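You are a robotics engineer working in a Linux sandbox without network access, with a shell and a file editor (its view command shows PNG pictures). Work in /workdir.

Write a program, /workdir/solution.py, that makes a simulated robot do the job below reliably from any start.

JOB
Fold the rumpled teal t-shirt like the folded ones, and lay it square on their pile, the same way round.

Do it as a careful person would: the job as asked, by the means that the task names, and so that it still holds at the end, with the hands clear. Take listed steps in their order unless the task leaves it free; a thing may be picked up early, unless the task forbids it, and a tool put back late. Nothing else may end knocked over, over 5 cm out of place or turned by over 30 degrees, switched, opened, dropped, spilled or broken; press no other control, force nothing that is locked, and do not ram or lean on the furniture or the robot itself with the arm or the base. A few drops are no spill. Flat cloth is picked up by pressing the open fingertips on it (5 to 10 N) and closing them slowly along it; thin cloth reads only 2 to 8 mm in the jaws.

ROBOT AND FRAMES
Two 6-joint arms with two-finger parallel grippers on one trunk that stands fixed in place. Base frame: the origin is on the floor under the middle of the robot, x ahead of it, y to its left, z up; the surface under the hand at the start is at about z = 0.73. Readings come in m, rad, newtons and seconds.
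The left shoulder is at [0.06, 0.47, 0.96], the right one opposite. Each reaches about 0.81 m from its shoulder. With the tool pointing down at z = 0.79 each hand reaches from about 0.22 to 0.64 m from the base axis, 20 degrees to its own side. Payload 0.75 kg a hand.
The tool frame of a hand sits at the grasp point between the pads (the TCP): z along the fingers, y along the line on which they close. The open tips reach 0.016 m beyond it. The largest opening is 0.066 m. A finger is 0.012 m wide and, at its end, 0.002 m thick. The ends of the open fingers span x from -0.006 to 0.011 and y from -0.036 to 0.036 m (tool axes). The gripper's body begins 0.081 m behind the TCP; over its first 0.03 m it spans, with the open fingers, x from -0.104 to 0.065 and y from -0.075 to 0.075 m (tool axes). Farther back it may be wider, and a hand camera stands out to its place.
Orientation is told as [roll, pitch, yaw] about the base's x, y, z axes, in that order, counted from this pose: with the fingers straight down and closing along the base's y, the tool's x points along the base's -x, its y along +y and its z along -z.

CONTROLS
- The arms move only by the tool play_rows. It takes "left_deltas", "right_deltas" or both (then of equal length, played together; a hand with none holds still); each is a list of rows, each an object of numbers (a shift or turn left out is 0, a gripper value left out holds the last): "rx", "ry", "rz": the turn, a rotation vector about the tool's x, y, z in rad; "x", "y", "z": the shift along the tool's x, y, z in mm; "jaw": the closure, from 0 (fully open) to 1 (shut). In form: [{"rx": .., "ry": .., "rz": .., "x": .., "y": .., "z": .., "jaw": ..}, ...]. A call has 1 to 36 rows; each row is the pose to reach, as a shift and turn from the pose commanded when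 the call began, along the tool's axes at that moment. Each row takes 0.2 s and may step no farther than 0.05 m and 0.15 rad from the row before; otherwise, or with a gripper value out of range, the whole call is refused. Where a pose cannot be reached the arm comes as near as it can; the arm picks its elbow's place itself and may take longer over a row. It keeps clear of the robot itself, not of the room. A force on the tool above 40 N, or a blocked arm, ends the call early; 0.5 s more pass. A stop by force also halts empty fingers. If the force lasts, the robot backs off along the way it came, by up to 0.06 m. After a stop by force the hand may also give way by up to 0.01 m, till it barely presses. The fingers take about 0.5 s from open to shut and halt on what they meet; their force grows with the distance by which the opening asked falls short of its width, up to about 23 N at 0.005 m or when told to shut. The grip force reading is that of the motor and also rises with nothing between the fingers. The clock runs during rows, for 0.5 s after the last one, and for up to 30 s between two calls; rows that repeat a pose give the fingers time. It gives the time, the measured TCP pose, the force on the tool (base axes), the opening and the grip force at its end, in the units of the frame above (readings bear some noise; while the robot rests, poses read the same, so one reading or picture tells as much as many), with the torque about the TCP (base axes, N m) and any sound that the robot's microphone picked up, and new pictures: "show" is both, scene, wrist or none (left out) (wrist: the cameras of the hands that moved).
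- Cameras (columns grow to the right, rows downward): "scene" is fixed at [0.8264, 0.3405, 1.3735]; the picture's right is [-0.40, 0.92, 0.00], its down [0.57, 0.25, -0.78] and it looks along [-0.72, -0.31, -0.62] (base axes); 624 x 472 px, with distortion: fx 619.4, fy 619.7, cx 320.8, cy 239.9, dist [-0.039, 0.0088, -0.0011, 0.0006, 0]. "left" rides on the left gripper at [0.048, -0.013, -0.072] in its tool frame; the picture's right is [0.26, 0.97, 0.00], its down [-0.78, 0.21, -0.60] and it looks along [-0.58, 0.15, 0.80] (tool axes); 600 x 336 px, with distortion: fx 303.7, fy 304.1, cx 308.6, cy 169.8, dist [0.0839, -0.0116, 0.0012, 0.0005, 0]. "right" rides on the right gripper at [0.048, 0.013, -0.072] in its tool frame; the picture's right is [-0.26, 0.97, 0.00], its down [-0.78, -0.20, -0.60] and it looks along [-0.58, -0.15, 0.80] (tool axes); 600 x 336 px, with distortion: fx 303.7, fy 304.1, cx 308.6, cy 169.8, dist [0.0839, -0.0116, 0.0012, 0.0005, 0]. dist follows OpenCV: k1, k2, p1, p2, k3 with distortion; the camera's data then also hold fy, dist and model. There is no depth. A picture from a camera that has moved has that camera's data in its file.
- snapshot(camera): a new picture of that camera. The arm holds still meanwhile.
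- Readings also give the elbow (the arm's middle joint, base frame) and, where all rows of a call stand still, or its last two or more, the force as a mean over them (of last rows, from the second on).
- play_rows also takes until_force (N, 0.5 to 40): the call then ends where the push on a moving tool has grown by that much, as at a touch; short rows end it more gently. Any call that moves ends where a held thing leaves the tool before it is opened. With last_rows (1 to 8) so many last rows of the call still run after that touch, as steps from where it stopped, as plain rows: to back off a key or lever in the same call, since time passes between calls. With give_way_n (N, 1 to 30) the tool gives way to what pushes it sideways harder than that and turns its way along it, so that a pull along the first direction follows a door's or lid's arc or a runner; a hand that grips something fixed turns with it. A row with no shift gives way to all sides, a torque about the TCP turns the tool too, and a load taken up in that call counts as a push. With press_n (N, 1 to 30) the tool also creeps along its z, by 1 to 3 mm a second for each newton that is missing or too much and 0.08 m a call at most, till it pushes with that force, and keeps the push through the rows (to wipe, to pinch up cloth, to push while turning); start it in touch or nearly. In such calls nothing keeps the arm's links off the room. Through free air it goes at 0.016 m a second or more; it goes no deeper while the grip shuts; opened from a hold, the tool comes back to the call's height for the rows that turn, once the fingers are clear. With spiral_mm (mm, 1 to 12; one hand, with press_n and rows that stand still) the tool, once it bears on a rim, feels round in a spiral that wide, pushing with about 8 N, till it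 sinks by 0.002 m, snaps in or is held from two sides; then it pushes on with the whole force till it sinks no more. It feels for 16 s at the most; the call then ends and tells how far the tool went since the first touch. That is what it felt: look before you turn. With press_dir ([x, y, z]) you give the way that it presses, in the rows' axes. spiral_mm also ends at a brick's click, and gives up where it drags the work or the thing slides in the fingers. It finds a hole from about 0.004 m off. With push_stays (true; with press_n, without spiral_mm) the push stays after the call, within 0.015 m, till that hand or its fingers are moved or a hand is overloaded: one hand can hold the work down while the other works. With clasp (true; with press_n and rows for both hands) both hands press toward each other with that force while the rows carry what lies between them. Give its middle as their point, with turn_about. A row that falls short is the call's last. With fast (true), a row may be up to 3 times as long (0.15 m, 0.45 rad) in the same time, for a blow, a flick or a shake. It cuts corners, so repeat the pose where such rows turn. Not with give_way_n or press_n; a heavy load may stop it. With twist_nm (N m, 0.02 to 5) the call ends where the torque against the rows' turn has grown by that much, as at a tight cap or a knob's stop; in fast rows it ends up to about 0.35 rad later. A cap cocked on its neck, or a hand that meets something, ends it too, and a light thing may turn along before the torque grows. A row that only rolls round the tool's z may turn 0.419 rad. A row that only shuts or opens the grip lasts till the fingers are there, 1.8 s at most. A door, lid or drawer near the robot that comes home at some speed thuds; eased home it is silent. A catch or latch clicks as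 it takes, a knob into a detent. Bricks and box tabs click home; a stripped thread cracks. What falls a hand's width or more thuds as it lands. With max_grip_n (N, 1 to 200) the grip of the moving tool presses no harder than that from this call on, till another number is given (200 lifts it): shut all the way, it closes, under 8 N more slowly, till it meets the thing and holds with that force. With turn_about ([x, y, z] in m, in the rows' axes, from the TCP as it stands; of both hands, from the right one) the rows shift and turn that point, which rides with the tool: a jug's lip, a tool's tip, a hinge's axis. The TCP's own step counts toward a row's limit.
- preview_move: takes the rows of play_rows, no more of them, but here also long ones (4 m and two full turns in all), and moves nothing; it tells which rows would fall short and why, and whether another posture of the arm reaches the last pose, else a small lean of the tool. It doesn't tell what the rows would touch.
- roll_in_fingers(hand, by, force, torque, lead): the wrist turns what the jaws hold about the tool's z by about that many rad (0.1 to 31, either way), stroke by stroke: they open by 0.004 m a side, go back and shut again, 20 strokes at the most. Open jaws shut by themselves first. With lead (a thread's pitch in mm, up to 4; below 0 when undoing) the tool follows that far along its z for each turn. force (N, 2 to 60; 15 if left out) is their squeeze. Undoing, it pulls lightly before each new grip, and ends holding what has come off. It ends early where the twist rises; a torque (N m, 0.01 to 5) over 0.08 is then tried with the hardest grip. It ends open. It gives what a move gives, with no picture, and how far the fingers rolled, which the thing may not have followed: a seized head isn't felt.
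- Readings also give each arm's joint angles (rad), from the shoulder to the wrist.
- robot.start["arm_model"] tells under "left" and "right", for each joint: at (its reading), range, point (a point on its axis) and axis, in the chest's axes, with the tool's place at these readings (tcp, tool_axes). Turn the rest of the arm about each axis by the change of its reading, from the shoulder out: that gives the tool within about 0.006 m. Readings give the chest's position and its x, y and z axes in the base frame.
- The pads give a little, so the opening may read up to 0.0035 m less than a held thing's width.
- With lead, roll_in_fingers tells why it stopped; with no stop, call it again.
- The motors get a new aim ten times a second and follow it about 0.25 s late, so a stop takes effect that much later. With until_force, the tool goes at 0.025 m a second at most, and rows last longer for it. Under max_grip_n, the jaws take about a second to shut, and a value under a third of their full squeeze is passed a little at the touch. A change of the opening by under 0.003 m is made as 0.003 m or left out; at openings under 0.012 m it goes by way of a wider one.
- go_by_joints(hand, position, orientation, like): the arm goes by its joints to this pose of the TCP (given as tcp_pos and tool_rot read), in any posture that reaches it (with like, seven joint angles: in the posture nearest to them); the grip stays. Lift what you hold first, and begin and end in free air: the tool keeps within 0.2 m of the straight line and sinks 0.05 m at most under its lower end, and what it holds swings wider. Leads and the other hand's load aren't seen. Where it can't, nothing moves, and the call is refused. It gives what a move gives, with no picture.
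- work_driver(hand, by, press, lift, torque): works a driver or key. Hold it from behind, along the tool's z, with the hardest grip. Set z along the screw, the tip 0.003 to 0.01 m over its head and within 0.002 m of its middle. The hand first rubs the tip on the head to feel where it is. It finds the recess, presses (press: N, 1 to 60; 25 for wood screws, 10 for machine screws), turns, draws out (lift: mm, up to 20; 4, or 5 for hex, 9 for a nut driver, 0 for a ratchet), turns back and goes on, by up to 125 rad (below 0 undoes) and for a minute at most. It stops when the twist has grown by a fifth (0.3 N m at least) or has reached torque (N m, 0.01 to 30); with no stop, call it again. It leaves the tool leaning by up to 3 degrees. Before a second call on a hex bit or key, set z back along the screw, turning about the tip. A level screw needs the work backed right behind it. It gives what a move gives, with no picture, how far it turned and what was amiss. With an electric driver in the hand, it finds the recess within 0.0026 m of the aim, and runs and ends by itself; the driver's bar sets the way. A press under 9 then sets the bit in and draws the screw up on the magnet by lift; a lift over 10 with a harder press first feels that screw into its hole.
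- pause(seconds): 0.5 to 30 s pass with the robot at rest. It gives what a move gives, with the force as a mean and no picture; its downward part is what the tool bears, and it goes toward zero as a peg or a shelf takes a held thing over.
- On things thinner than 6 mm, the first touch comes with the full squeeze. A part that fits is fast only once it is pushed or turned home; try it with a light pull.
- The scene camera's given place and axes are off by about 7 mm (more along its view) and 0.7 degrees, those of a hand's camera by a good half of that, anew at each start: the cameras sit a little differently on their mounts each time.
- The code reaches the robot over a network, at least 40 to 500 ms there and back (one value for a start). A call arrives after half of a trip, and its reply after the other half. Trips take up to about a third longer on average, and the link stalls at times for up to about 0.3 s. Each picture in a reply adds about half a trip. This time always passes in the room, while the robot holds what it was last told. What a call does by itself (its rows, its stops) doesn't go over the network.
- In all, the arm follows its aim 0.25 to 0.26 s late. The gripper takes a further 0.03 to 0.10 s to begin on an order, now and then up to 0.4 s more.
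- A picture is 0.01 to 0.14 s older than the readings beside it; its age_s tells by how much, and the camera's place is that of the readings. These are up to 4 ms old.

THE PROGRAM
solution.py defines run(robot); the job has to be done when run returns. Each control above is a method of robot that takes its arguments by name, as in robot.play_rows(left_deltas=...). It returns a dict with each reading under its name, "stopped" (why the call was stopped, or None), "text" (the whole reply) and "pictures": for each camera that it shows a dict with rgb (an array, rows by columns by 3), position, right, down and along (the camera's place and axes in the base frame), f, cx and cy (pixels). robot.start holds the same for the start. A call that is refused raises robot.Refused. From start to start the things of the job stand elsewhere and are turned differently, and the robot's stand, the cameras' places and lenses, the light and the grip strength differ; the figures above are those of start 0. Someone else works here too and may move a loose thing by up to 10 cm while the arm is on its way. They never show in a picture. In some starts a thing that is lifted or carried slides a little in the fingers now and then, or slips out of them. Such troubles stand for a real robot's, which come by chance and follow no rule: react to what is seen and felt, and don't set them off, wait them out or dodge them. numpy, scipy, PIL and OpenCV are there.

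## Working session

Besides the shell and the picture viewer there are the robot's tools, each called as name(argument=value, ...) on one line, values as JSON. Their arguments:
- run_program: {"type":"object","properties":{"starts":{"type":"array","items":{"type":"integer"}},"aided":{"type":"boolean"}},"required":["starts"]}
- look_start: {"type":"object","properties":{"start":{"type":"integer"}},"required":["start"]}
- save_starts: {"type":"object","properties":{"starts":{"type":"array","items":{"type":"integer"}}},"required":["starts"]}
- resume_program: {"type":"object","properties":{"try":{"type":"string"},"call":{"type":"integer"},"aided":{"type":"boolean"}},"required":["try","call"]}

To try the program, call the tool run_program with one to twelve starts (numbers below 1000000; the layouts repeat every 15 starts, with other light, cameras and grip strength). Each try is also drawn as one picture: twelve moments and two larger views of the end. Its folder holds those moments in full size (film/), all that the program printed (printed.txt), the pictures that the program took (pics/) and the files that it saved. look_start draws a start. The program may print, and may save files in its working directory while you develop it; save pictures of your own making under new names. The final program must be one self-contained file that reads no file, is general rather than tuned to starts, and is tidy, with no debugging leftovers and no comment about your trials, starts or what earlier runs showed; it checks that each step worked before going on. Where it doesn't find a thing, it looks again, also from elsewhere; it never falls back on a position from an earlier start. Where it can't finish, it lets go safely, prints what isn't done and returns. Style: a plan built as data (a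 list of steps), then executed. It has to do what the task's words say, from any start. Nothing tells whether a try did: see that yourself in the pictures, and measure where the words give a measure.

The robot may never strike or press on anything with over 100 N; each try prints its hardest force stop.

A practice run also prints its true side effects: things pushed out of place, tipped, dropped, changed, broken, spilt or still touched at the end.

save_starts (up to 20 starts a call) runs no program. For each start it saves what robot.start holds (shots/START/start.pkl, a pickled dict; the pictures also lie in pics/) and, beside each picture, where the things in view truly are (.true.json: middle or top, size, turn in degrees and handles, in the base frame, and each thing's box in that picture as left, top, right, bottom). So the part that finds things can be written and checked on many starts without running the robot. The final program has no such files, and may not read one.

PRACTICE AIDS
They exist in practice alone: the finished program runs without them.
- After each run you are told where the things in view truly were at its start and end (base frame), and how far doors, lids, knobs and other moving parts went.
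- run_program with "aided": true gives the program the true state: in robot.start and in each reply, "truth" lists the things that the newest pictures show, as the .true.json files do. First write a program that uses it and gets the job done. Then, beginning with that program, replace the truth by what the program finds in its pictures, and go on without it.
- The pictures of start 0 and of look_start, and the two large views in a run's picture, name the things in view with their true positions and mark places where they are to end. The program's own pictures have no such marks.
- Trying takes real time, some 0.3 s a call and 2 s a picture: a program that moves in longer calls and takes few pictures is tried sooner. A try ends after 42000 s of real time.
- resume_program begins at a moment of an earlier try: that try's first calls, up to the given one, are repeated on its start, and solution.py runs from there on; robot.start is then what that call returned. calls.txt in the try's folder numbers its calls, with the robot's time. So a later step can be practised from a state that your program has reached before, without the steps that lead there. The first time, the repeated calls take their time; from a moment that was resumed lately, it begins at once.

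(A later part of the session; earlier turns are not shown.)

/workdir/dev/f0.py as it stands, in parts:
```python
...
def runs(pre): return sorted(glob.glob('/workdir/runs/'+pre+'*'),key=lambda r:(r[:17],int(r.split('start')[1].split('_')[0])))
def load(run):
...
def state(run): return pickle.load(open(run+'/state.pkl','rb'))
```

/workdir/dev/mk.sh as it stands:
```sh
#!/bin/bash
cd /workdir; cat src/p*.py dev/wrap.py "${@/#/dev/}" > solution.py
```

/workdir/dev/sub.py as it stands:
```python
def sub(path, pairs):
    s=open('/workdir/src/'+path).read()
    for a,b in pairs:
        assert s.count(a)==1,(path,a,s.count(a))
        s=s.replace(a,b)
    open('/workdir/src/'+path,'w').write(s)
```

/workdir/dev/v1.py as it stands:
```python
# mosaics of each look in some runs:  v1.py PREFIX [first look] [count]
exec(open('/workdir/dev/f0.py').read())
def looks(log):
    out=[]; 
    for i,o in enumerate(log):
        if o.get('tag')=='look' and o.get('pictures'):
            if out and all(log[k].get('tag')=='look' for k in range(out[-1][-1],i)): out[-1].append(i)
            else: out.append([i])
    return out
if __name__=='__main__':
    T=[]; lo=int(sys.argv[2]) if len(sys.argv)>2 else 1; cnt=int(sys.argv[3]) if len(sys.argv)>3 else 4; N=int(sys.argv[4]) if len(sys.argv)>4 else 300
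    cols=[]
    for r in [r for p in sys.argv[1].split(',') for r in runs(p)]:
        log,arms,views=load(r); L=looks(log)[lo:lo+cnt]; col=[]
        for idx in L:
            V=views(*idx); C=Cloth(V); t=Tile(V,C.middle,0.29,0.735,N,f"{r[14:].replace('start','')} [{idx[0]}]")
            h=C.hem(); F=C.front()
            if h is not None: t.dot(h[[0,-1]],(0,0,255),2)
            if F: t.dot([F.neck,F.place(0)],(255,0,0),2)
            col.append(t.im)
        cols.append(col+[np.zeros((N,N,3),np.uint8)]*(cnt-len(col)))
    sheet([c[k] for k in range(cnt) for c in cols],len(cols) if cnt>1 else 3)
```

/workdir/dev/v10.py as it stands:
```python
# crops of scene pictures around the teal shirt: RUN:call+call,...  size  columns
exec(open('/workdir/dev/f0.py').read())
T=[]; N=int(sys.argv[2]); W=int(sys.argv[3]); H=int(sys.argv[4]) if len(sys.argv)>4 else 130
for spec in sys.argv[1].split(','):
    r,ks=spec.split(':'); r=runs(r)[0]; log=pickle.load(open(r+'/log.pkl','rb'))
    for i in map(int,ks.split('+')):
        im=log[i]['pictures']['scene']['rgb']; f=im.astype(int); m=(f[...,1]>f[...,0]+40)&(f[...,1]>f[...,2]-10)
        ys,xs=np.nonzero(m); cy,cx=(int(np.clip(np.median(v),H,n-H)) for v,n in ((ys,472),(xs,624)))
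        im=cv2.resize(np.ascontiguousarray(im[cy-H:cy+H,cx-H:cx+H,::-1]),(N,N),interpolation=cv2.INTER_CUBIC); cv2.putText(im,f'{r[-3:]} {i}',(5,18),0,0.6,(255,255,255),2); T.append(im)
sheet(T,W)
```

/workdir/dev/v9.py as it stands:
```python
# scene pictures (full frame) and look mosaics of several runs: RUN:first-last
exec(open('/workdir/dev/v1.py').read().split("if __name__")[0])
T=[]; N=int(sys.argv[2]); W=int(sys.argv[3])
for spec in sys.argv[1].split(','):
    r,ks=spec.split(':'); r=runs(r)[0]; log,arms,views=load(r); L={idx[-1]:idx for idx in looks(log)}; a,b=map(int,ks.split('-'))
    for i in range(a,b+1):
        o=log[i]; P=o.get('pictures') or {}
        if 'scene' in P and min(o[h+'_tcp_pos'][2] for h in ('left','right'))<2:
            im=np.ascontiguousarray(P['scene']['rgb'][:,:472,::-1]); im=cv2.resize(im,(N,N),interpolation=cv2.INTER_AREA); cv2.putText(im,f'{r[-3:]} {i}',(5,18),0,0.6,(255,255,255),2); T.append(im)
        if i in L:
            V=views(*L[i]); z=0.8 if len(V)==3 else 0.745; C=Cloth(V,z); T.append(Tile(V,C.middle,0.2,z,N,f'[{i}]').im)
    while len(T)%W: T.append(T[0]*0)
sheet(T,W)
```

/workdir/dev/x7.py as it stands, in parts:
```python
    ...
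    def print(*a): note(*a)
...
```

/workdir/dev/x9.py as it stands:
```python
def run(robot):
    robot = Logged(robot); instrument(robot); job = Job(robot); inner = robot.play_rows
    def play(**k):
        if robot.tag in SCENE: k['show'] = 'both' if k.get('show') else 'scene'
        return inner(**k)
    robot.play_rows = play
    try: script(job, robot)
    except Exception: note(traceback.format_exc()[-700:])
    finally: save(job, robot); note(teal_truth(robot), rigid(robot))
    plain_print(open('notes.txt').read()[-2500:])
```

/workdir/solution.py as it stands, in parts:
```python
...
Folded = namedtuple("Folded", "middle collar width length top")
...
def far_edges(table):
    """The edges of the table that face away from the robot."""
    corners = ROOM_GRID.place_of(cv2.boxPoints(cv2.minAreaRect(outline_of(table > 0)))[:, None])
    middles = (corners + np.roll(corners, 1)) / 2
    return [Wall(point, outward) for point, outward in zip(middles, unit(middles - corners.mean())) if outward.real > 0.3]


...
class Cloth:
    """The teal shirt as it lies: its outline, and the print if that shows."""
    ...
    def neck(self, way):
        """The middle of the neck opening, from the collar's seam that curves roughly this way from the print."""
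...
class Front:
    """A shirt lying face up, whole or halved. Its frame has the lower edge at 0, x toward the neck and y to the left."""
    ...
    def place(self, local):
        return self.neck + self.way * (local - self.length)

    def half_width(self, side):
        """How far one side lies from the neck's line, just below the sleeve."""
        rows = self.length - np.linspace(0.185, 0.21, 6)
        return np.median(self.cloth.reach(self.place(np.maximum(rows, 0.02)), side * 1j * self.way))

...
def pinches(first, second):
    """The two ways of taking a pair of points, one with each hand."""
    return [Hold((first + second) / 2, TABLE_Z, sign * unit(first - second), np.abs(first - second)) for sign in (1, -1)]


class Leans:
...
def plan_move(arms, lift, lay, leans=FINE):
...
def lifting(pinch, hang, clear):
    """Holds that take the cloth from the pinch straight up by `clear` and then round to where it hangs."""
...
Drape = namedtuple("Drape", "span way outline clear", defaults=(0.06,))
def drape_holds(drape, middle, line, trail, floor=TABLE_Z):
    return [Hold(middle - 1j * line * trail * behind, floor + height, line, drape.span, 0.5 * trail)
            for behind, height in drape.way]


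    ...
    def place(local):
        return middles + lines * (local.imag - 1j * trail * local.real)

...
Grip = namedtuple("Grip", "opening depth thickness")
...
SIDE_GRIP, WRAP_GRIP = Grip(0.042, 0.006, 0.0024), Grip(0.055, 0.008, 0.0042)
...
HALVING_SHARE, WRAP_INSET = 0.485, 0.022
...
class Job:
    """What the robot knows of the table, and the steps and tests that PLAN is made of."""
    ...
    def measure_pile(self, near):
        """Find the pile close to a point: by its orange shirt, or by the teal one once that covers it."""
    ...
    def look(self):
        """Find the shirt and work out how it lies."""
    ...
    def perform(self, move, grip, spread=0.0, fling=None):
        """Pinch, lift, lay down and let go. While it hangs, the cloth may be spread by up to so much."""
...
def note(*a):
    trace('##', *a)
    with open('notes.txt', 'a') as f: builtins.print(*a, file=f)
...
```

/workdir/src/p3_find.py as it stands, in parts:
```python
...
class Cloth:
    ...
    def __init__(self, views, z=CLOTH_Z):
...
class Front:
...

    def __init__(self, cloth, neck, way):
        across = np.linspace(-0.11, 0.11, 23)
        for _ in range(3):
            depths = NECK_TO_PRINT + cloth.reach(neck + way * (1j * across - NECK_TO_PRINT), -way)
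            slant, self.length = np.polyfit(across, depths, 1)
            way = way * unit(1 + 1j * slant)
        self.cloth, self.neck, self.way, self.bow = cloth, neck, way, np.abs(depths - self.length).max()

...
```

View /workdir/viz/a.png

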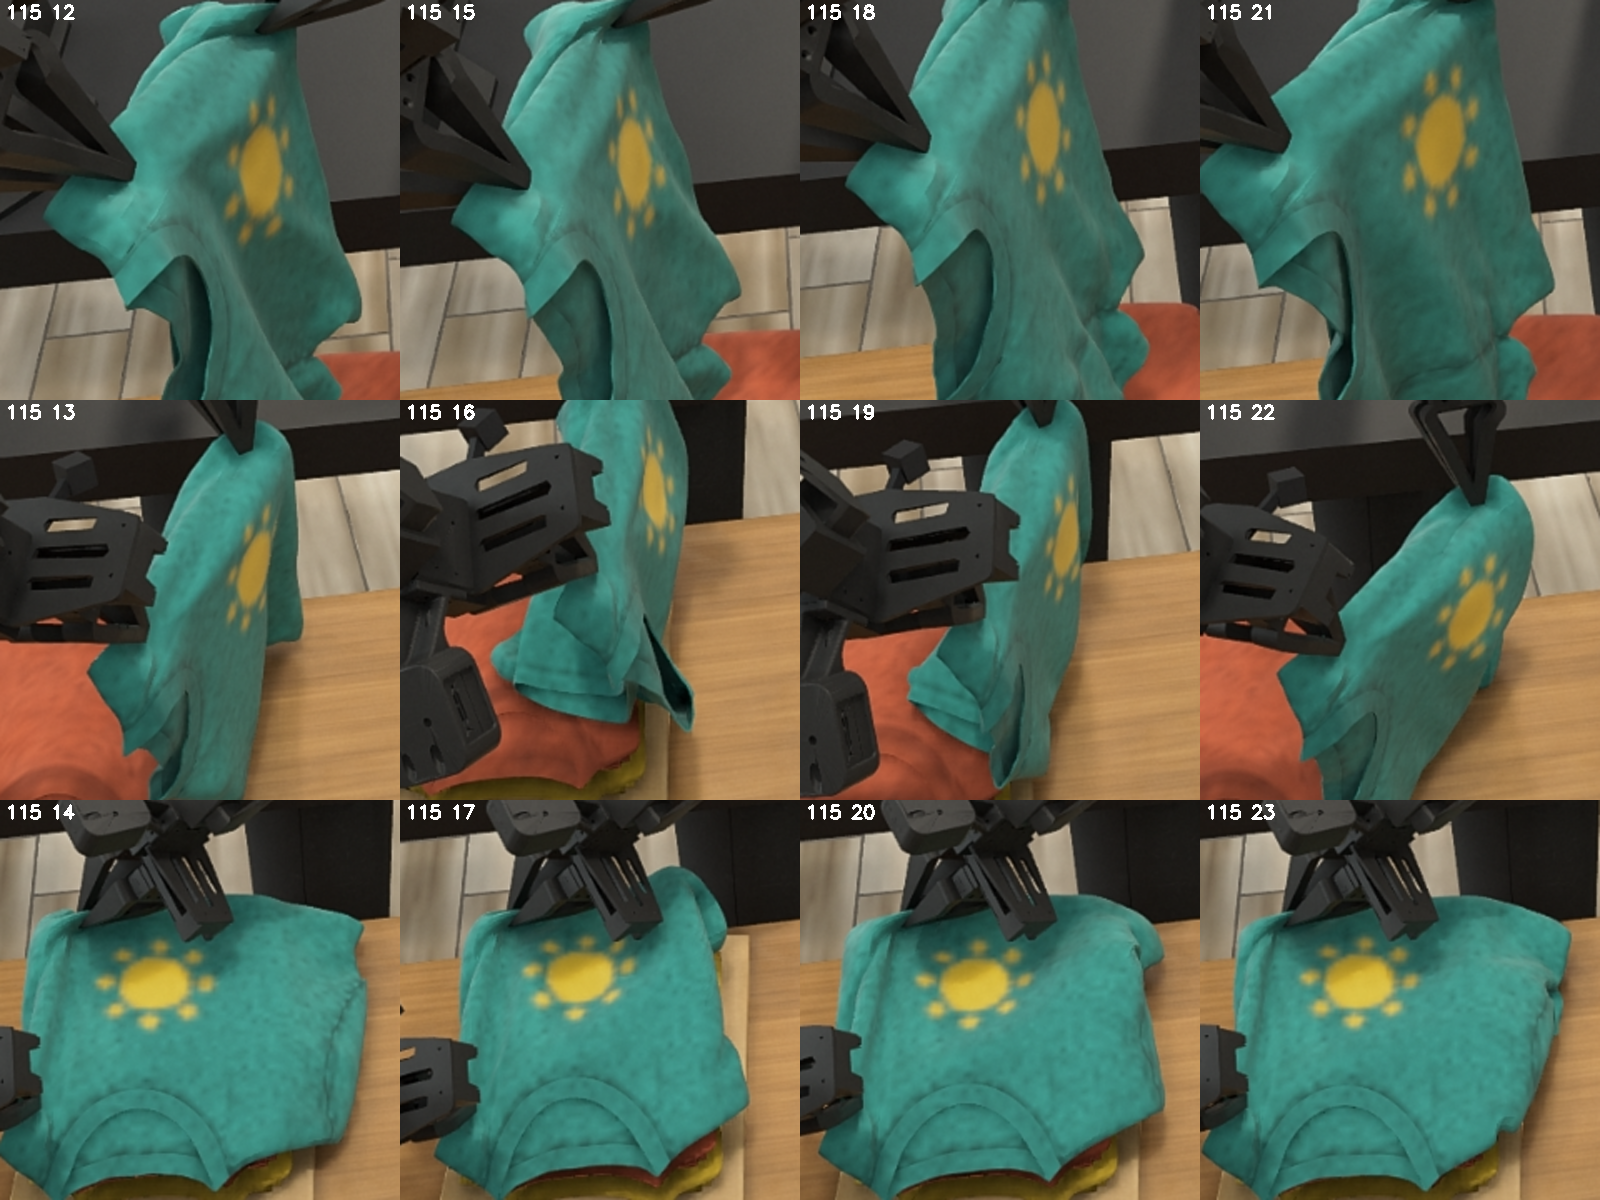

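```bash
cd /workdir; python dev/f18.py 019,020,021,022 2>&1 | cut -c1-200
```

```text
(no output)
```

```bash
cd /workdir; for r in runs/018* runs/019* runs/020* runs/021* runs/022*; do echo == $r; cut -c1-150 $r/notes.txt | grep -v "^{" | tail -14; done 2>&1 | head -220
```

```text
== runs/018_start105
    held [0.0365, 0.0362]
  [172] 45min A 0.125 hem
lay_flat
    cost 82.0 [0.28+0.23j 0.27+0.22j] [41. 48.]
    grip [0.0346, 0.0351]
  setback: the hands cannot get at the shirt
    held [0.0346, 0.0351]
  [188] 48min A 0.125 hem
lay_flat
    cost 82.1 [0.28+0.23j 0.27+0.22j] [40. 48.]
    grip [0.0355, 0.0344]
  setback: the hands cannot get at the shirt
    held [0.0355, 0.0344]
Not done: lay_flat; fold_side; tuck_side; halve; draw_pile; stack; return_pile
== runs/018_start107
  setback: the hands cannot get at the shirt
    held [0.0342, 0.0364]
  [112] 65min A 0.087 hem
lay_flat
    cost 103.8 [0.41+0.14j 0.63-0.04j] [-24.  78.]
    grip [0.035, 0.0348]
  setback: the hands cannot get at the shirt
    held [0.035, 0.0348]
  [118] 66min A 0.087 hem
shake_out
    cost 0.3 [0.39-0.04j 0.31-0.05j] [114.  96.]
    grip [0.0042, 0.0032]
    held [0.0036, 0.0032]
Not done: lay_flat; fold_side; tuck_side; halve; draw_pile; stack; return_pile
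== runs/018_start111
    held [0.034, 0.035]
  [93] 60min A 0.105 hem
lay_flat
    cost 215.7 [0.46-0.24j 0.24+0.03j] [-176.   78.]
    grip [0.0367, 0.0343]
  setback: the hands cannot get at the shirt
    held [0.0367, 0.0343]
  [99] 60min A 0.105 hem
lay_flat
    cost 211.4 [0.46-0.24j 0.23-0.05j] [-177.  102.]
    grip [0.0347, 0.0343]
  setback: the hands cannot get at the shirt
    held [0.0347, 0.0343]
Not done: lay_flat; fold_side; tuck_side; halve; draw_pile; stack; return_pile
== runs/018_start113
    held [0.0043]
  [109] 78min A 0.055
shake_out
    cost 0.3 [0.32+0.12j 0.31+0.09j] [81. 84.]
    grip [0.0032, 0.0086]
    span 0.44
    held [0.0032, 0.0076]
  [120] 88min A 0.044
shake_out
    cost 0.4 [0.3 +0.13j 0.31+0.09j] [80. 84.]
    grip [0.0036, 0.005]
    span 0.44
    held [0.0036, 0.0047]
Not done: shake_out; lay_flat; fold_side; tuck_side; halve; draw_pile; stack; return_pile
== runs/018_start115
    cost 0.3 [0.39-0.07j 0.31-0.j  ] [119.  90.]
    grip [0.0028, 0.0037]
    held [0.0026, 0.0035]
  [87] 52min A 0.096
shake_out
    cost 0.8 [0.44-0.06j 0.31-0.j  ] [52. 90.]
    grip [0.0038, 0.0042]
    held [0.0035, 0.0037]
  [96] 58min A 0.105 hem
lay_flat
    cost 26.6 [0.59+0.01j 0.27-0.02j] [93. 84.]
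    grip [0.0031, 0.0028]
    held [0.0028, 0.0023]
Not done: lay_flat; fold_side; tuck_side; halve; draw_pile; stack; return_pile
== runs/018_start116
    cost 0.0 [0.45+0.03j 0.46+0.03j] [84. 84.]
    grip [0.0067, 0.006]
    held [0.0034, 0.0031]
  [95] 60min A 0.067 L 0.431 half 0.091 0.061 unev 0.007 0.057 skew 0.02
fold_side
    cost 18.6 [0.32+0.04j 0.32+0.06j] [86. 78.]
    grip [0.007, 0.0031]
    held [0.0036, 0.0029]
  [104] 66min A 0.108 hem L 0.429 half 0.088 0.189 unev 0.003 0.067 skew 0.01
tuck_side
    cost 0.1 [0.46+0.04j 0.48+0.03j] [78. 78.]
    grip [0.006, 0.0026]
    held [0.0024, 0.0026]
Not done: tuck_side; halve; draw_pile; stack; return_pile
== runs/019_start107
  [40] 33min A 0.074
  [43] 33min A 0.074
Traceback (most recent call last):
  File "solution.py", line 1606, in run
    job.lay_flat(); job.look()
    ~~~~~~~~~~~~^^
  File "solution.py", line 1535, in outer
    try: return inner(job, *a, **k)
                ~~~~~^^^^^^^^^^^^^^
  File "solution.py", line 1291, in lay_flat
    way, emblem = unit(self.hem[-1] - self.hem[0]), self.cloth.emblem
                       ~~~~~~~~^^^^
TypeError: 'NoneType' object is not subscriptable

== runs/019_start110
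  [40] 34min A 0.080
  [43] 34min A 0.080
Traceback (most recent call last):
  File "solution.py", line 1606, in run
    job.lay_flat(); job.look()
    ~~~~~~~~~~~~^^
  File "solution.py", line 1535, in outer
    try: return inner(job, *a, **k)
                ~~~~~^^^^^^^^^^^^^^
  File "solution.py", line 1291, in lay_flat
    way, emblem = unit(self.hem[-1] - self.hem[0]), self.cloth.emblem
                       ~~~~~~~~^^^^
TypeError: 'NoneType' object is not subscriptable

== runs/019_start111
  [40] 33min A 0.082
  [43] 34min A 0.082
Traceback (most recent call last):
  File "solution.py", line 1606, in run
    job.lay_flat(); job.look()
    ~~~~~~~~~~~~^^
  File "solution.py", line 1535, in outer
    try: return inner(job, *a, **k)
                ~~~~~^^^^^^^^^^^^^^
  File "solution.py", line 1291, in lay_flat
    way, emblem = unit(self.hem[-1] - self.hem[0]), self.cloth.emblem
                       ~~~~~~~~^^^^
TypeError: 'NoneType' object is not subscriptable

== runs/019_start113
  [39] 36min A 0.082
  [42] 37min A 0.082
Traceback (most recent call last):
  File "solution.py", line 1606, in run
    job.lay_flat(); job.look()
    ~~~~~~~~~~~~^^
  File "solution.py", line 1535, in outer
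    try: return inner(job, *a, **k)
                ~~~~~^^^^^^^^^^^^^^
  File "solution.py", line 1291, in lay_flat
    way, emblem = unit(self.hem[-1] - self.hem[0]), self.cloth.emblem
                       ~~~~~~~~^^^^
TypeError: 'NoneType' object is not subscriptable

== runs/019_start114
  [50] 38min A 0.080
  [53] 38min A 0.080
Traceback (most recent call last):
  File "solution.py", line 1606, in run
    job.lay_flat(); job.look()
    ~~~~~~~~~~~~^^
  File "solution.py", line 1535, in outer
    try: return inner(job, *a, **k)
                ~~~~~^^^^^^^^^^^^^^
  File "solution.py", line 1291, in lay_flat
    way, emblem = unit(self.hem[-1] - self.hem[0]), self.cloth.emblem
                       ~~~~~~~~^^^^
TypeError: 'NoneType' object is not subscriptable

== runs/019_start115
  [40] 35min A 0.087
  [43] 35min A 0.087
Traceback (most recent call last):
  File "solution.py", line 1606, in run
    job.lay_flat(); job.look()
    ~~~~~~~~~~~~^^
  File "solution.py", line 1535, in outer
    try: return inner(job, *a, **k)
                ~~~~~^^^^^^^^^^^^^^
  File "solution.py", line 1291, in lay_flat
    way, emblem = unit(self.hem[-1] - self.hem[0]), self.cloth.emblem
                       ~~~~~~~~^^^^
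TypeError: 'NoneType' object is not subscriptable

== runs/020_start105
    cost 2.0 [0.39+0.25j 0.32+0.19j] [62. 78.]
    grip [0.04, 0.0398]
  setback: the hands cannot get at the shirt
    held [0.04, 0.0398]
  [157] 89min A 0.072
string_out
    cost 0.4 [0.29+0.06j 0.29+0.01j] [ 90. 144.]
    grip [0.0034]
    held [0.0032]
  [166] 94min A 0.057
    cost 0.4 [0.57+0.32j 0.56+0.43j] [ 90. 144.]
    grip [0.0038]
    held [0.0038]
Not done: shake_out; lay_flat; fold_side; tuck_side; halve; draw_pile; stack; return_pile
== runs/020_start107
    grip [0.004, 0.0036]
    span 0.5
    held [0.0036, 0.0032]
  [110] 93min A 0.094
string_out
    cost 1.4 [0.28+0.17j 0.64+0.2j ] [ 90. 120.]
    grip [0.0032]
    held [0.0028]
  [119] 98min A 0.061
    cost 0.3 [0.33-0.14j 0.63-0.37j] [90. 48.]
    grip [0.0036]
    held [0.0032]
  [128] 103min A 0.064
TIME
== runs/020_start111
    cost 3.8 [0.43+0.1j  0.24-0.04j] [119.  96.]
    grip [0.0019, 0.0024]
    held [0.0017, 0.0024]
  [127] 94min A 0.131
string_out
    cost 0.7 [0.26-0.18j 0.61-0.39j] [90. 42.]
    grip [0.0036]
    held [0.0034]
  [136] 99min A 0.063
```

```bash
cd /workdir; python dev/f18.py 023_start105,023_start107,023_start113 2>&1 | cut -c1-190; grep -c . runs/021*/notes.txt runs/022*/notes.txt; sed -n '/^def script/,$p' runs/023_start107/solution.py | head -50
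```

```text
105 [55] tabl half crest hand r 0.152x0.217 span 0.183
    r pinch 0.025 0.087 (aim 0.020 0.084) z 0.737 | u -0.001 h 0.166 ln 0.4 w6.7 | u 0.007 h 0.247 ln 0.3 w6.7 | u 0.017 h 0.308 ln 0.4 w6.7 | u 0.179 h 0.164 ln 0.4 w6.7 | u 0.042 h 0.050 l
    l pinch 0.192 0.079 (aim 0.188 0.084) z 0.732 | u 0.021 h 0.166 ln 0.1 w6.5 | u 0.018 h 0.248 ln 0.3 w6.5 | u 0.017 h 0.311 ln 0.4 w6.5 | u 0.178 h 0.153 ln 0.7 w6.5 | u 0.034 h 0.026 ln
    A [-0.014 -0.013 -0.015] B [0.116 0.136 0.143] crest -0.013 neck 0.207 0.076 emb 0.064
105 [68] tabl pack crest hand r 0.191x0.221 span 0.193
    r | u -0.048 h 0.165 ln 0.2 w6.3 | u -0.015 h 0.244 ln 0.5 w6.3 | u 0.014 h 0.304 ln 0.4 w6.3 | u 0.174 h 0.154 ln 0.4 w6.3 | u 0.038 h 0.044 ln 0.4 w6.3 | u 0.002 h 0.024 ln 0.4 w6.3 
    l | u 0.011 h 0.167 ln 0.1 w7.6 | u 0.013 h 0.250 ln 0.3 w7.6 | u 0.012 h 0.310 ln 0.4 w7.6 | u 0.174 h 0.156 ln 0.6 w7.4 | u 0.033 h 0.032 ln 0.4 w7.4 | u 0.000 h 0.013 ln 0.3 w7.4 
    A [-0.025 -0.026 -0.028] B [0.169 0.169 0.162] crest -0.010 neck 0.213 0.041 emb 0.047
105 [81] tabl pack crest hand r 0.212x0.208 span 0.197
    r | u 0.009 h 0.162 ln 0.1 w7.7 | u 0.020 h 0.249 ln 0.4 w7.6 | u 0.031 h 0.309 ln 0.6 w7.6 | u 0.190 h 0.153 ln 0.7 w7.6 | u 0.034 h 0.031 ln 0.3 w7.4 | u 0.001 h 0.015 ln 0.2 w7.2 
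    l | u 0.029 h 0.167 ln 0.1 w7.6 | u 0.028 h 0.247 ln 0.3 w7.6 | u 0.028 h 0.310 ln 0.4 w7.4 | u 0.189 h 0.157 ln 0.6 w7.4 | u 0.034 h 0.033 ln 0.5 w7.4 | u 0.003 h 0.017 ln 0.3 w7.4 
    A [-0.028 -0.028 -0.033] B [0.189 0.182 0.174] crest -0.011 neck 0.064 0.192 emb 0.040
107 [45] tabl half crest hand l 0.174x0.224 span 0.185
    l pinch 0.025 0.080 (aim 0.020 0.084) z 0.735 | u 0.015 h 0.169 ln -0.1 w6.4 | u 0.020 h 0.251 ln 0.4 w6.2 | u 0.018 h 0.328 ln 0.4 w6.2 | u 0.179 h 0.156 ln 0.4 w6.2 | u 0.042 h 0.049 l
    r pinch 0.192 0.090 (aim 0.190 0.084) z 0.734 | u -0.023 h 0.166 ln -0.1 w5.8 | u -0.002 h 0.244 ln -0.1 w5.6 | u 0.016 h 0.308 ln -0.1 w5.6 | u 0.182 h 0.159 ln 0.4 w5.6 | u 0.043 h 0.0
    A [-0.018 -0.019 -0.017] B [0.16  0.154 0.146] crest -0.014 neck 0.212 0.074 emb 0.064
107 [58] tabl pack crest hand l 0.192x0.224 span 0.187
    l | u -0.014 h 0.166 ln 0.1 w6.4 | u 0.003 h 0.245 ln 0.4 w6.4 | u 0.018 h 0.323 ln 0.6 w6.4 | u 0.180 h 0.156 ln 0.4 w6.4 | u 0.042 h 0.052 ln 0.4 w6.4 | u 0.003 h 0.023 ln 0.4 w6.4 
    r | u -0.018 h 0.165 ln 0.2 w7.0 | u -0.003 h 0.250 ln 0.0 w7.0 | u 0.018 h 0.309 ln 0.0 w7.0 | u 0.186 h 0.148 ln 0.5 w6.8 | u 0.042 h 0.045 ln 0.5 w6.8 | u 0.003 h 0.016 ln 0.3 w6.8 
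    A [-0.021 -0.022 -0.023] B [0.174 0.163 0.158] crest -0.019 neck 0.206 0.057 emb 0.053
107 [71] tabl pack crest hand l 0.196x0.227 span 0.191
    l | u 0.059 h 0.166 ln 0.1 w8.0 | u 0.048 h 0.246 ln 0.4 w8.0 | u 0.038 h 0.320 ln 0.4 w7.8 | u 0.200 h 0.158 ln 0.4 w7.8 | u 0.045 h 0.046 ln 0.4 w7.8 | u 0.006 h 0.018 ln 0.4 w7.8 
    r | u 0.015 h 0.168 ln 0.2 w6.8 | u 0.025 h 0.248 ln 0.2 w6.8 | u 0.037 h 0.313 ln 0.0 w6.8 | u 0.203 h 0.149 ln 0.5 w6.8 | u 0.045 h 0.046 ln 0.4 w6.8 | u 0.007 h 0.016 ln 0.3 w6.8 
    A [-0.017 -0.019 -0.017] B [0.183 0.177 0.176] crest -0.011 neck 0.213 0.048 emb 0.048
113 [45] tabl half crest hand l 0.196x0.230 span 0.194
    l pinch 0.026 0.081 (aim 0.020 0.084) z 0.733 | u -0.042 h 0.173 ln 0.2 w4.0 | u -0.016 h 0.250 ln 0.3 w4.0 | u 0.013 h 0.329 ln 0.8 w3.6 | u 0.178 h 0.158 ln 0.5 w3.6 | u 0.041 h 0.053 
    r pinch 0.196 0.078 (aim 0.199 0.084) z 0.734 | u -0.027 h 0.167 ln 0.1 w5.0 | u -0.005 h 0.247 ln 0.3 w5.0 | u 0.013 h 0.308 ln 0.4 w5.0 | u 0.177 h 0.153 ln 0.7 w5.0 | u 0.035 h 0.028 
    A [-0.021 -0.027 -0.02 ] B [0.179 0.169 0.163] crest -0.017 neck 0.222 0.051 emb 0.055
113 [58] tabl pack crest hand l 0.193x0.223 span 0.195
    l | u 0.004 h 0.168 ln 0.2 w5.4 | u 0.011 h 0.256 ln 0.4 w5.0 | u 0.013 h 0.311 ln 0.4 w5.0 | u 0.177 h 0.156 ln 0.4 w5.0 | u 0.042 h 0.055 ln 0.6 w5.0 | u 0.003 h 0.023 ln 0.6 w5.0 
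    r | u 0.013 h 0.165 ln 0.1 w5.4 | u 0.011 h 0.246 ln 0.3 w5.4 | u 0.012 h 0.308 ln 0.4 w5.4 | u 0.172 h 0.154 ln 0.6 w5.4 | u 0.034 h 0.030 ln 0.4 w5.4 | u -0.001 h 0.011 ln 0.3 w5.4 
    A [-0.022 -0.026 -0.029] B [0.189 0.167 0.16 ] crest -0.014 neck 0.207 0.030 emb 0.050
113 [71] tabl pack crest hand l 0.223x0.205 span 0.201
    l | u -0.041 h 0.166 ln 0.1 w7.2 | u -0.006 h 0.243 ln 0.3 w7.2 | u 0.028 h 0.305 ln 0.4 w6.8 | u 0.191 h 0.152 ln 0.7 w6.8 | u 0.036 h 0.033 ln 0.3 w6.8 | u -0.001 h 0.008 ln 0.3 w7.2 
    r | u -0.010 h 0.167 ln 0.1 w5.8 | u 0.011 h 0.245 ln 0.3 w5.4 | u 0.033 h 0.309 ln 0.4 w5.4 | u 0.194 h 0.155 ln 0.6 w5.4 | u 0.033 h 0.028 ln 0.3 w5.4 | u -0.004 h 0.006 ln 0.3 w5.4 
    A [-0.03  -0.03  -0.032] B [0.177 0.177 0.171] crest -0.015 neck 0.071 0.178 emb 0.033
runs/021_start111/notes.txt:22
runs/022_start111/notes.txt:10
def script(job, robot):
    global PLAN, MOST_STEPS, MOST_EFFORT
    mv = job.body.move
    def move(*ways, **k):
        if robot.tag in ('wrap', 'stack') and len(ways) == 4 and ways[0].opening is None and not k:
            return mv(*ways[:2]) or mv(*ways[2:3]) or mv(*ways[3:])
        return mv(*ways, **k)
    job.body.move = move
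    table = START in (105, 107, 113)
    if table: job.lane = lambda: []
    MOST_STEPS = 7
    left = execute(job, [s._replace(done=(lambda job: job.half is not None) if s.name == 'halve' else s.done) for s in PLAN[:5]])
    if left: return
    if table:
        for reach in (0.345, 0.345, 0.36):
            if not (job.half or job.package): return
            try: wrap_on_table(job, robot, reach)
            except Setback as e: note('setback', e); job.withdraw()
            job.look()
    else:
        job.draw_pile(); job.look(); job.stack(); job.look()
        note('stacked', job.is_stacked())
        if job.is_folded(): job.return_pile(); job.look(); note('done', job.is_done())
```

```bash
cd /workdir; python - <<'EOF'
import pickle
for s in ('105','107'):
    log=pickle.load(open(f'/workdir/runs/023_start{s}/log.pkl','rb'))
    print(s,[(i,o['tag']) for i,o in enumerate(log) if 'scene' in (o.get('pictures') or {}) and i>30][:40])
EOF
```

```text
105 [(34, 'halve'), (35, 'halve'), (36, 'halve'), (37, 'halve'), (38, 'halve'), (39, 'halve'), (43, 'wrap'), (44, 'wrap'), (45, 'wrap'), (46, 'wrap'), (47, 'wrap'), (48, 'wrap'), (49, 'wrap'), (50, 'wrap'), (51, 'wrap'), (52, 'wrap'), (56, 'wrap'), (57, 'wrap'), (58, 'wrap'), (59, 'wrap'), (60, 'wrap'), (61, 'wrap'), (62, 'wrap'), (63, 'wrap'), (64, 'wrap'), (65, 'wrap'), (69, 'wrap'), (70, 'wrap'), (71, 'wrap'), (72, 'wrap'), (73, 'wrap'), (74, 'wrap'), (75, 'wrap'), (76, 'wrap'), (77, 'wrap'), (78, 'wrap')]
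107 [(33, 'wrap'), (34, 'wrap'), (35, 'wrap'), (36, 'wrap'), (37, 'wrap'), (38, 'wrap'), (39, 'wrap'), (40, 'wrap'), (41, 'wrap'), (42, 'wrap'), (46, 'wrap'), (47, 'wrap'), (48, 'wrap'), (49, 'wrap'), (50, 'wrap'), (51, 'wrap'), (52, 'wrap'), (53, 'wrap'), (54, 'wrap'), (55, 'wrap'), (59, 'wrap'), (60, 'wrap'), (61, 'wrap'), (62, 'wrap'), (63, 'wrap'), (64, 'wrap'), (65, 'wrap'), (66, 'wrap'), (67, 'wrap'), (68, 'wrap')]
```

```bash
cd /workdir; python dev/v10.py 023_start105:48+49+50+52+61+62+63+65,023_start107:38+39+40+42+51+52+53+55 340 4 150
```

```text
(no output)
```

View /workdir/viz/a.png

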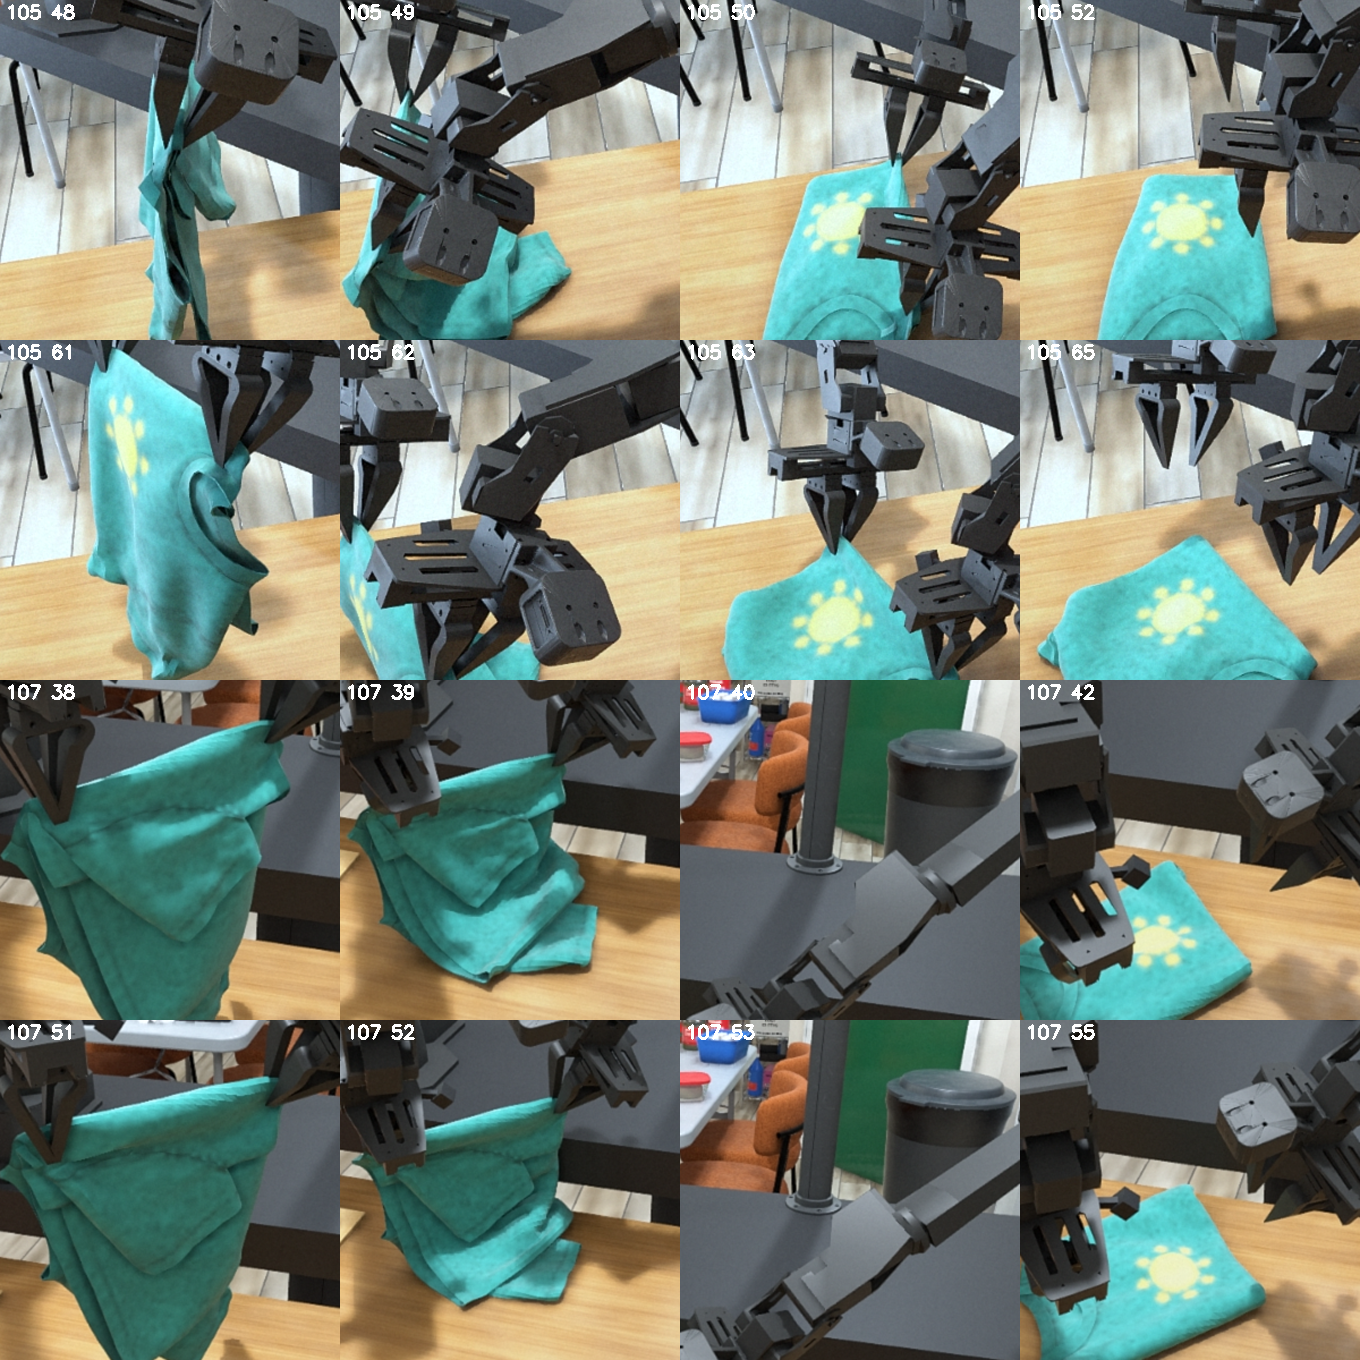

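```bash
cd /workdir; cp -r src src_s2; cat > dev/y.py <<'EOF'
SCENE = ('stack', 'tuck')
LAY = Drape(None, [(0.3, 0.31), (0.14, 0.15), (0.04, 0.05), (0.0, 0.022)], None)
TUCK = Drape(None, [(0.14, 0.15), (0.04, 0.05), (0.0, 0.022)], None)
HALFW, SHIFT = 0.092, 0.03
def script(job, robot):
    job.pile_moved = True; job.look(); job.measure_pile(0.395-0.152j); robot.tag = 'stack'
    half, moves, P = job.half, [], job.pile
    side, hand = -1, -1
    pinch = pinches(*half.ends(side * (HALFW + 0.004), WRAP_INSET))[0]
    holds = drape_holds(LAY._replace(span=pinch.span + 0.012), P.middle + P.collar * (-0.009 + 1j * side * (HALFW - 0.026 + SHIFT)), hand * P.collar, side * hand, P.top)
    move = plan_move(job.arms, lifting(pinch, holds[0], 0.25), holds)
    job.perform(move, WRAP_GRIP); job.on_pile = True; job.look()
    robot.tag = 'tuck'
    views = [v for v in LAST]; C = Cloth(views, P.top + 0.012)
    F = Front(C, C.neck(P.collar), P.collar); side = 1
    note('front', np.round((F.neck - P.middle) / P.collar, 3), np.round((C.emblem - P.middle) / P.collar, 3), round(F.length, 3), round(np.angle(F.way / P.collar), 2), F.half_width(1), F.half_width(-1))
    mid = ((F.place(0.1) - P.middle) / P.collar).imag
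    offset = min(HALFW, 0.06 - side * mid)
    ends = F.ends(side * offset, WRAP_INSET); note('ends', offset, np.round((ends - P.middle) / P.collar, 3))
    pinch = pinches(*ends)[0]._replace(z=P.top)
    holds = drape_holds(TUCK._replace(span=pinch.span + 0.012), P.middle + P.collar * (((pinch.middle - P.middle) / P.collar).real + 1j * side * (offset - 0.026 - 0.004)), hand * P.collar, side * hand, P.top)
    u = -1j * side * P.collar
    lift = [pinch] + [pinch._replace(middle=pinch.middle + u * a, z=P.top + h) for a, h in ((0.0, 0.04), (0.04, 0.1))]
    move = plan_move(job.arms, lift, holds)
    job.cloth = C
    job.perform(move, Grip(0.052, 0.008, 0.0042)); job.look()
LAST = []
_cv = Job.close_views
def close_views(job, *a, **k):
    v = _cv(job, *a, **k); LAST[:] = v; return v
Job.close_views = close_views
EOF
bash dev/mk.sh x7.py x9.py y.py; python -c "import ast;ast.parse(open('/workdir/solution.py').read())"; cat > dev/f20.py <<'EOF'
exec(open('/workdir/dev/f0.py').read())
log,arms,views=load(runs('025')[0]); S=state(runs('025')[0]); P=Folded(*S['pile']); print(P)
for a in arms: a.walls=far_edges(S['table'])
exec(open('/workdir/dev/y.py').read().split('def script')[0])
for dy in (0,0.03,0.06):
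  Q=P._replace(middle=P.middle+1j*dy); side,hand=1,-1
  pinch=pinches(*(Q.middle+Q.collar*(np.array([-0.09,0.075])+0.06j)))[0]._replace(z=Q.top)
  holds=drape_holds(TUCK._replace(span=pinch.span+0.012),Q.middle+Q.collar*(-0.009+0.062j),hand*Q.collar,side*hand,Q.top); u=-1j*Q.collar
  m=plan_move(arms,[pinch]+[pinch._replace(middle=pinch.middle+u*a,z=Q.top+h) for a,h in ((0,0.04),(0.04,0.1))],holds); print(dy,m.cost,[np.round(p.axes[:,2],2) for p in m.poses[0].values()])
EOF
python dev/f20.py
```

```text
Folded(middle=np.complex128(0.3945899935188045-0.15378664945500187j), collar=np.complex128(0.9945218953682733-0.10452846326765373j), width=np.float64(0.17734932650860888), length=np.float64(0.21439972589602707), top=np.float64(0.783))
0 2.5687150399082412 [array([ 0.29, -0.03, -0.96]), array([-0.15,  0.02, -0.99])]
0.03 3.030388680363397 [array([ 0., -0., -1.]), array([-0.,  0., -1.])]
0.06 7.428640121297627 [array([ 0., -0., -1.]), array([-0.,  0., -1.])]
```

```bash
cd /workdir; sed -i 's/HALFW, SHIFT = 0.092, 0.03/HALFW, SHIFT = 0.09, 0.032/; s/min(HALFW, 0.06 - side \* mid)/min(HALFW, 0.057 - side * mid)/' dev/y.py; bash dev/mk.sh x7.py x9.py y.py
```

```text
(no output)
```

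resume_program(try="023_start115", call=62, aided=true)

```text
start 115: the program ran to its end; ended at 264 s after 16 calls; force stops 0; side effects: pile board was pushed out of place; picture: runs/026_start115/film.png
truly, at the start (base frame, m): small teal t-shirt middle [0.431, 0.09, 0.762], its own corners (two of the hem, then the upper outer ends) [[0.356, 0.118, 0.731], [0.426, 0.096, 0.731], [0.436, -0.02, 0.731], [0.412, 0.183, 0.731]], the middle of its top edge [0.498, 0.036, 0.735], 21% lying open; folded orange t-shirt middle [0.479, -0.411, 0.769], turned -93.0 degrees; folded yellow t-shirt middle [0.489, -0.411, 0.748], turned -95.0 degrees; linen board middle [0.484, -0.407, 0.734], turned -94.0 degrees
truly, at the end (base frame, m): small teal t-shirt middle [0.387, -0.155, 0.78], its own corners (two of the hem, then the upper outer ends) [[0.493, -0.065, 0.76], [0.446, -0.209, 0.784], [0.405, -0.156, 0.783], [0.437, 0.037, 0.74]], the middle of its top edge [0.503, -0.192, 0.781], 41% lying open
  [3] 1min A 0.077 hem half L 0.237 hw 0.157 0.170 bow 0.003 emb -0.002 over -0.001
    pile (0.394-0.154j) -6 b[0.401, -0.147]-98 o[0.396, -0.153]-96
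    cost 4.6 [0.4 +0.13j 0.38-0.25j] [ 87. 174.]
    grip [0.0046, 0.0078]
    held [0.0037, 0.007]
  [16] 10min A 0.051 pkg 0.217x0.280 out 0.008 off (-0.001+0.024j) 1.56
front (0.118-0.027j) (-0.032-0.025j) 0.182 1.02 0.0 0.0
ends 0.09 [-0.032-0.101j  0.02 -0.016j]
    cost 970.6 [0.38-0.21j 0.39-0.09j] [-127.  174.]
Traceback (most recent call last):
  File "solution.py", line 1605, in run
    try: script(job, robot)
         ~~~~~~^^^^^^^^^^^^
  File "solution.py", line 1634, in script
    job.perform(move, Grip(0.052, 0.008, 0.0042)); job.look()
    ~~~~~~~~~~~^^^^^^^^^^^^^^^^^^^^^^^^^^^^^^^^^^
  File "solution.py", line 1571, in outer
    try: return inner(job, *a, **k)
                ~~~~~^^^^^^^^^^^^^^
  File "solution.py", line 1267, in perform
    raise OutOfReach("the hands cannot do that from here")
<run_path>.OutOfReach: the hands cannot do that from here

{'centre': [0.387, -0.155, 0.78], 'corners': [[0.272, -0.261, 0.783], [0.489, -0.276, 0.796], [0.431, 0.046, 0.739], [0.306, -0.019, 0.752]], 'top_z': 0.806, 'neck': [0.503, -0.192, 0.781]} b[0.401, -0.147]-98 o[0.396, -0.153]-96
```

```bash
cd /workdir; python dev/v9.py 026:9-16 400 4; tail -3 runs/026_start115/calls.txt | cut -c1-200
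```

```text
76 255.6 s play_rows
77 259.4 s play_rows
78 263.9 s play_rows
```

View /workdir/viz/a.png

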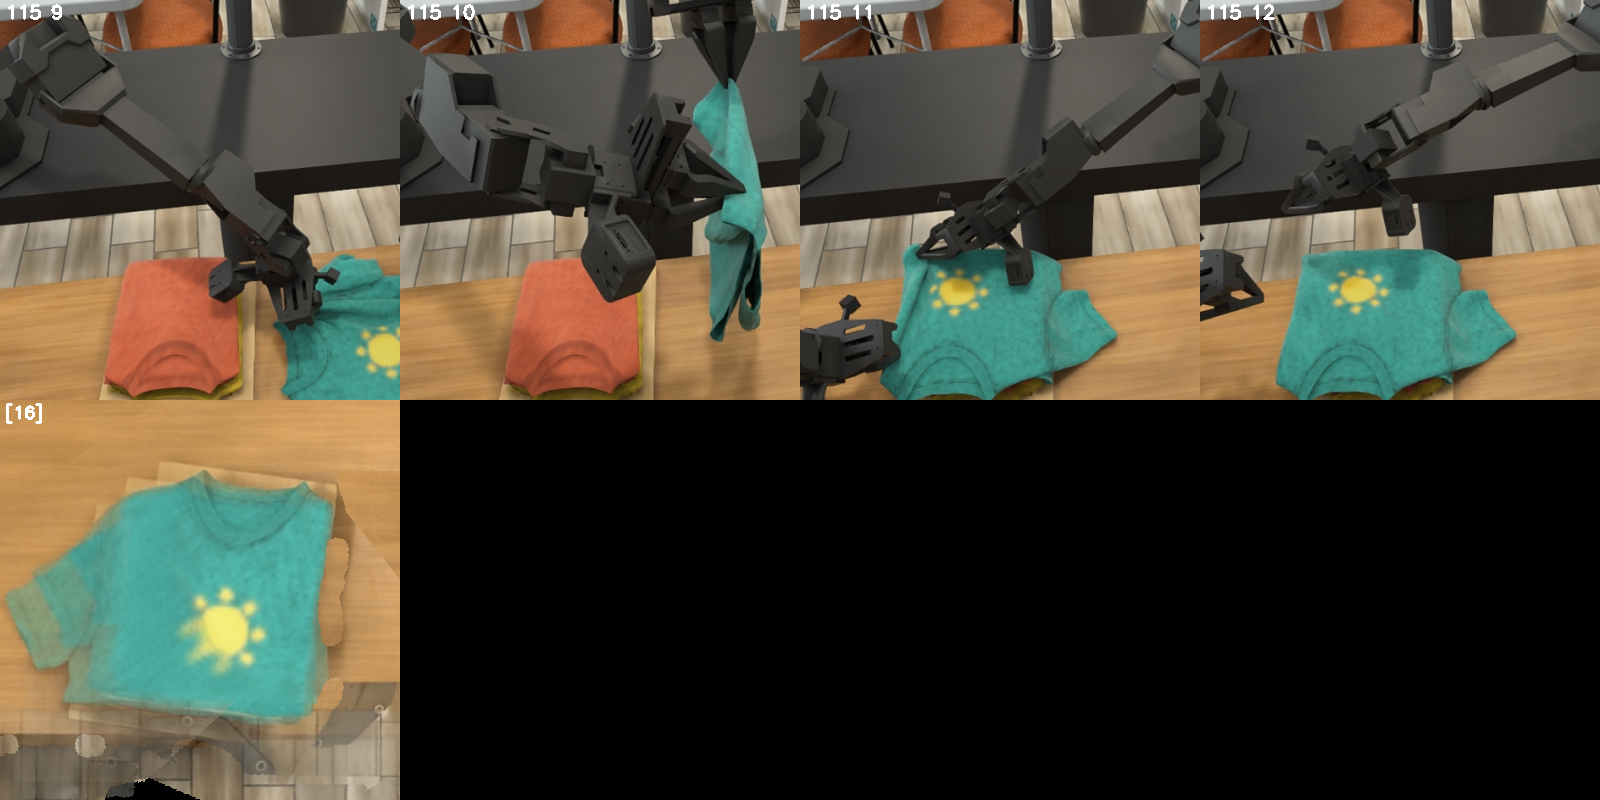

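```bash
cd /workdir; python - <<'EOF'
exec(open('dev/sub.py').read())
sub('p3_find.py',[("    def __init__(self, cloth, neck, way):\n        across = np.linspace(-0.11, 0.11, 23)\n","    def __init__(self, cloth, neck, way, breadth=0.11):\n        across = np.linspace(-breadth, breadth, 23)\n")])
EOF
sed -i 's/F = Front(C, C.neck(P.collar), P.collar)/F = Front(C, C.neck(P.collar), P.collar, 0.065)/' dev/y.py
cat > dev/f20.py <<'EOF'
exec(open('/workdir/dev/f0.py').read())
log,arms,views=load(runs('026')[0]); S=state(runs('026')[0]); P=Folded(*S['pile']); V=views(14,15,16)
for z in (0.78,0.786,0.792,0.8):
    C=Cloth(V,z); F=Front(C,C.neck(P.collar),P.collar,0.065)
    print(z,np.round((F.neck - P.middle) / P.collar, 3), np.round((C.emblem - P.middle) / P.collar, 3), round(F.length, 3), round(np.angle(F.way / P.collar), 2), F.half_width(1), F.half_width(-1),F.bow, np.round((F.ends(0.085,0.022)-P.middle)/P.collar,3))
EOF
python dev/f20.py;  bash dev/mk.sh x7.py x9.py y.py
```

```text
0.78 (0.125-0.04j) (-0.031-0.024j) 0.238 -0.01 0.149 0.0855 0.003304347826086851 [-0.089+0.048j  0.069+0.046j]
0.786 (0.123-0.024j) (-0.03-0.024j) 0.236 -0.01 0.13 0.1005 0.0015652173913044132 [-0.089+0.064j  0.071+0.062j]
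0.792 (0.12-0.027j) (-0.031-0.025j) 0.232 -0.02 0.13 0.098 0.002130434782608742 [-0.087+0.062j  0.075+0.059j]
0.8 (0.116-0.029j) (-0.032-0.025j) 0.229 -0.02 0.1285 0.096 0.0015652173913044132 [-0.086+0.06j   0.076+0.057j]
```

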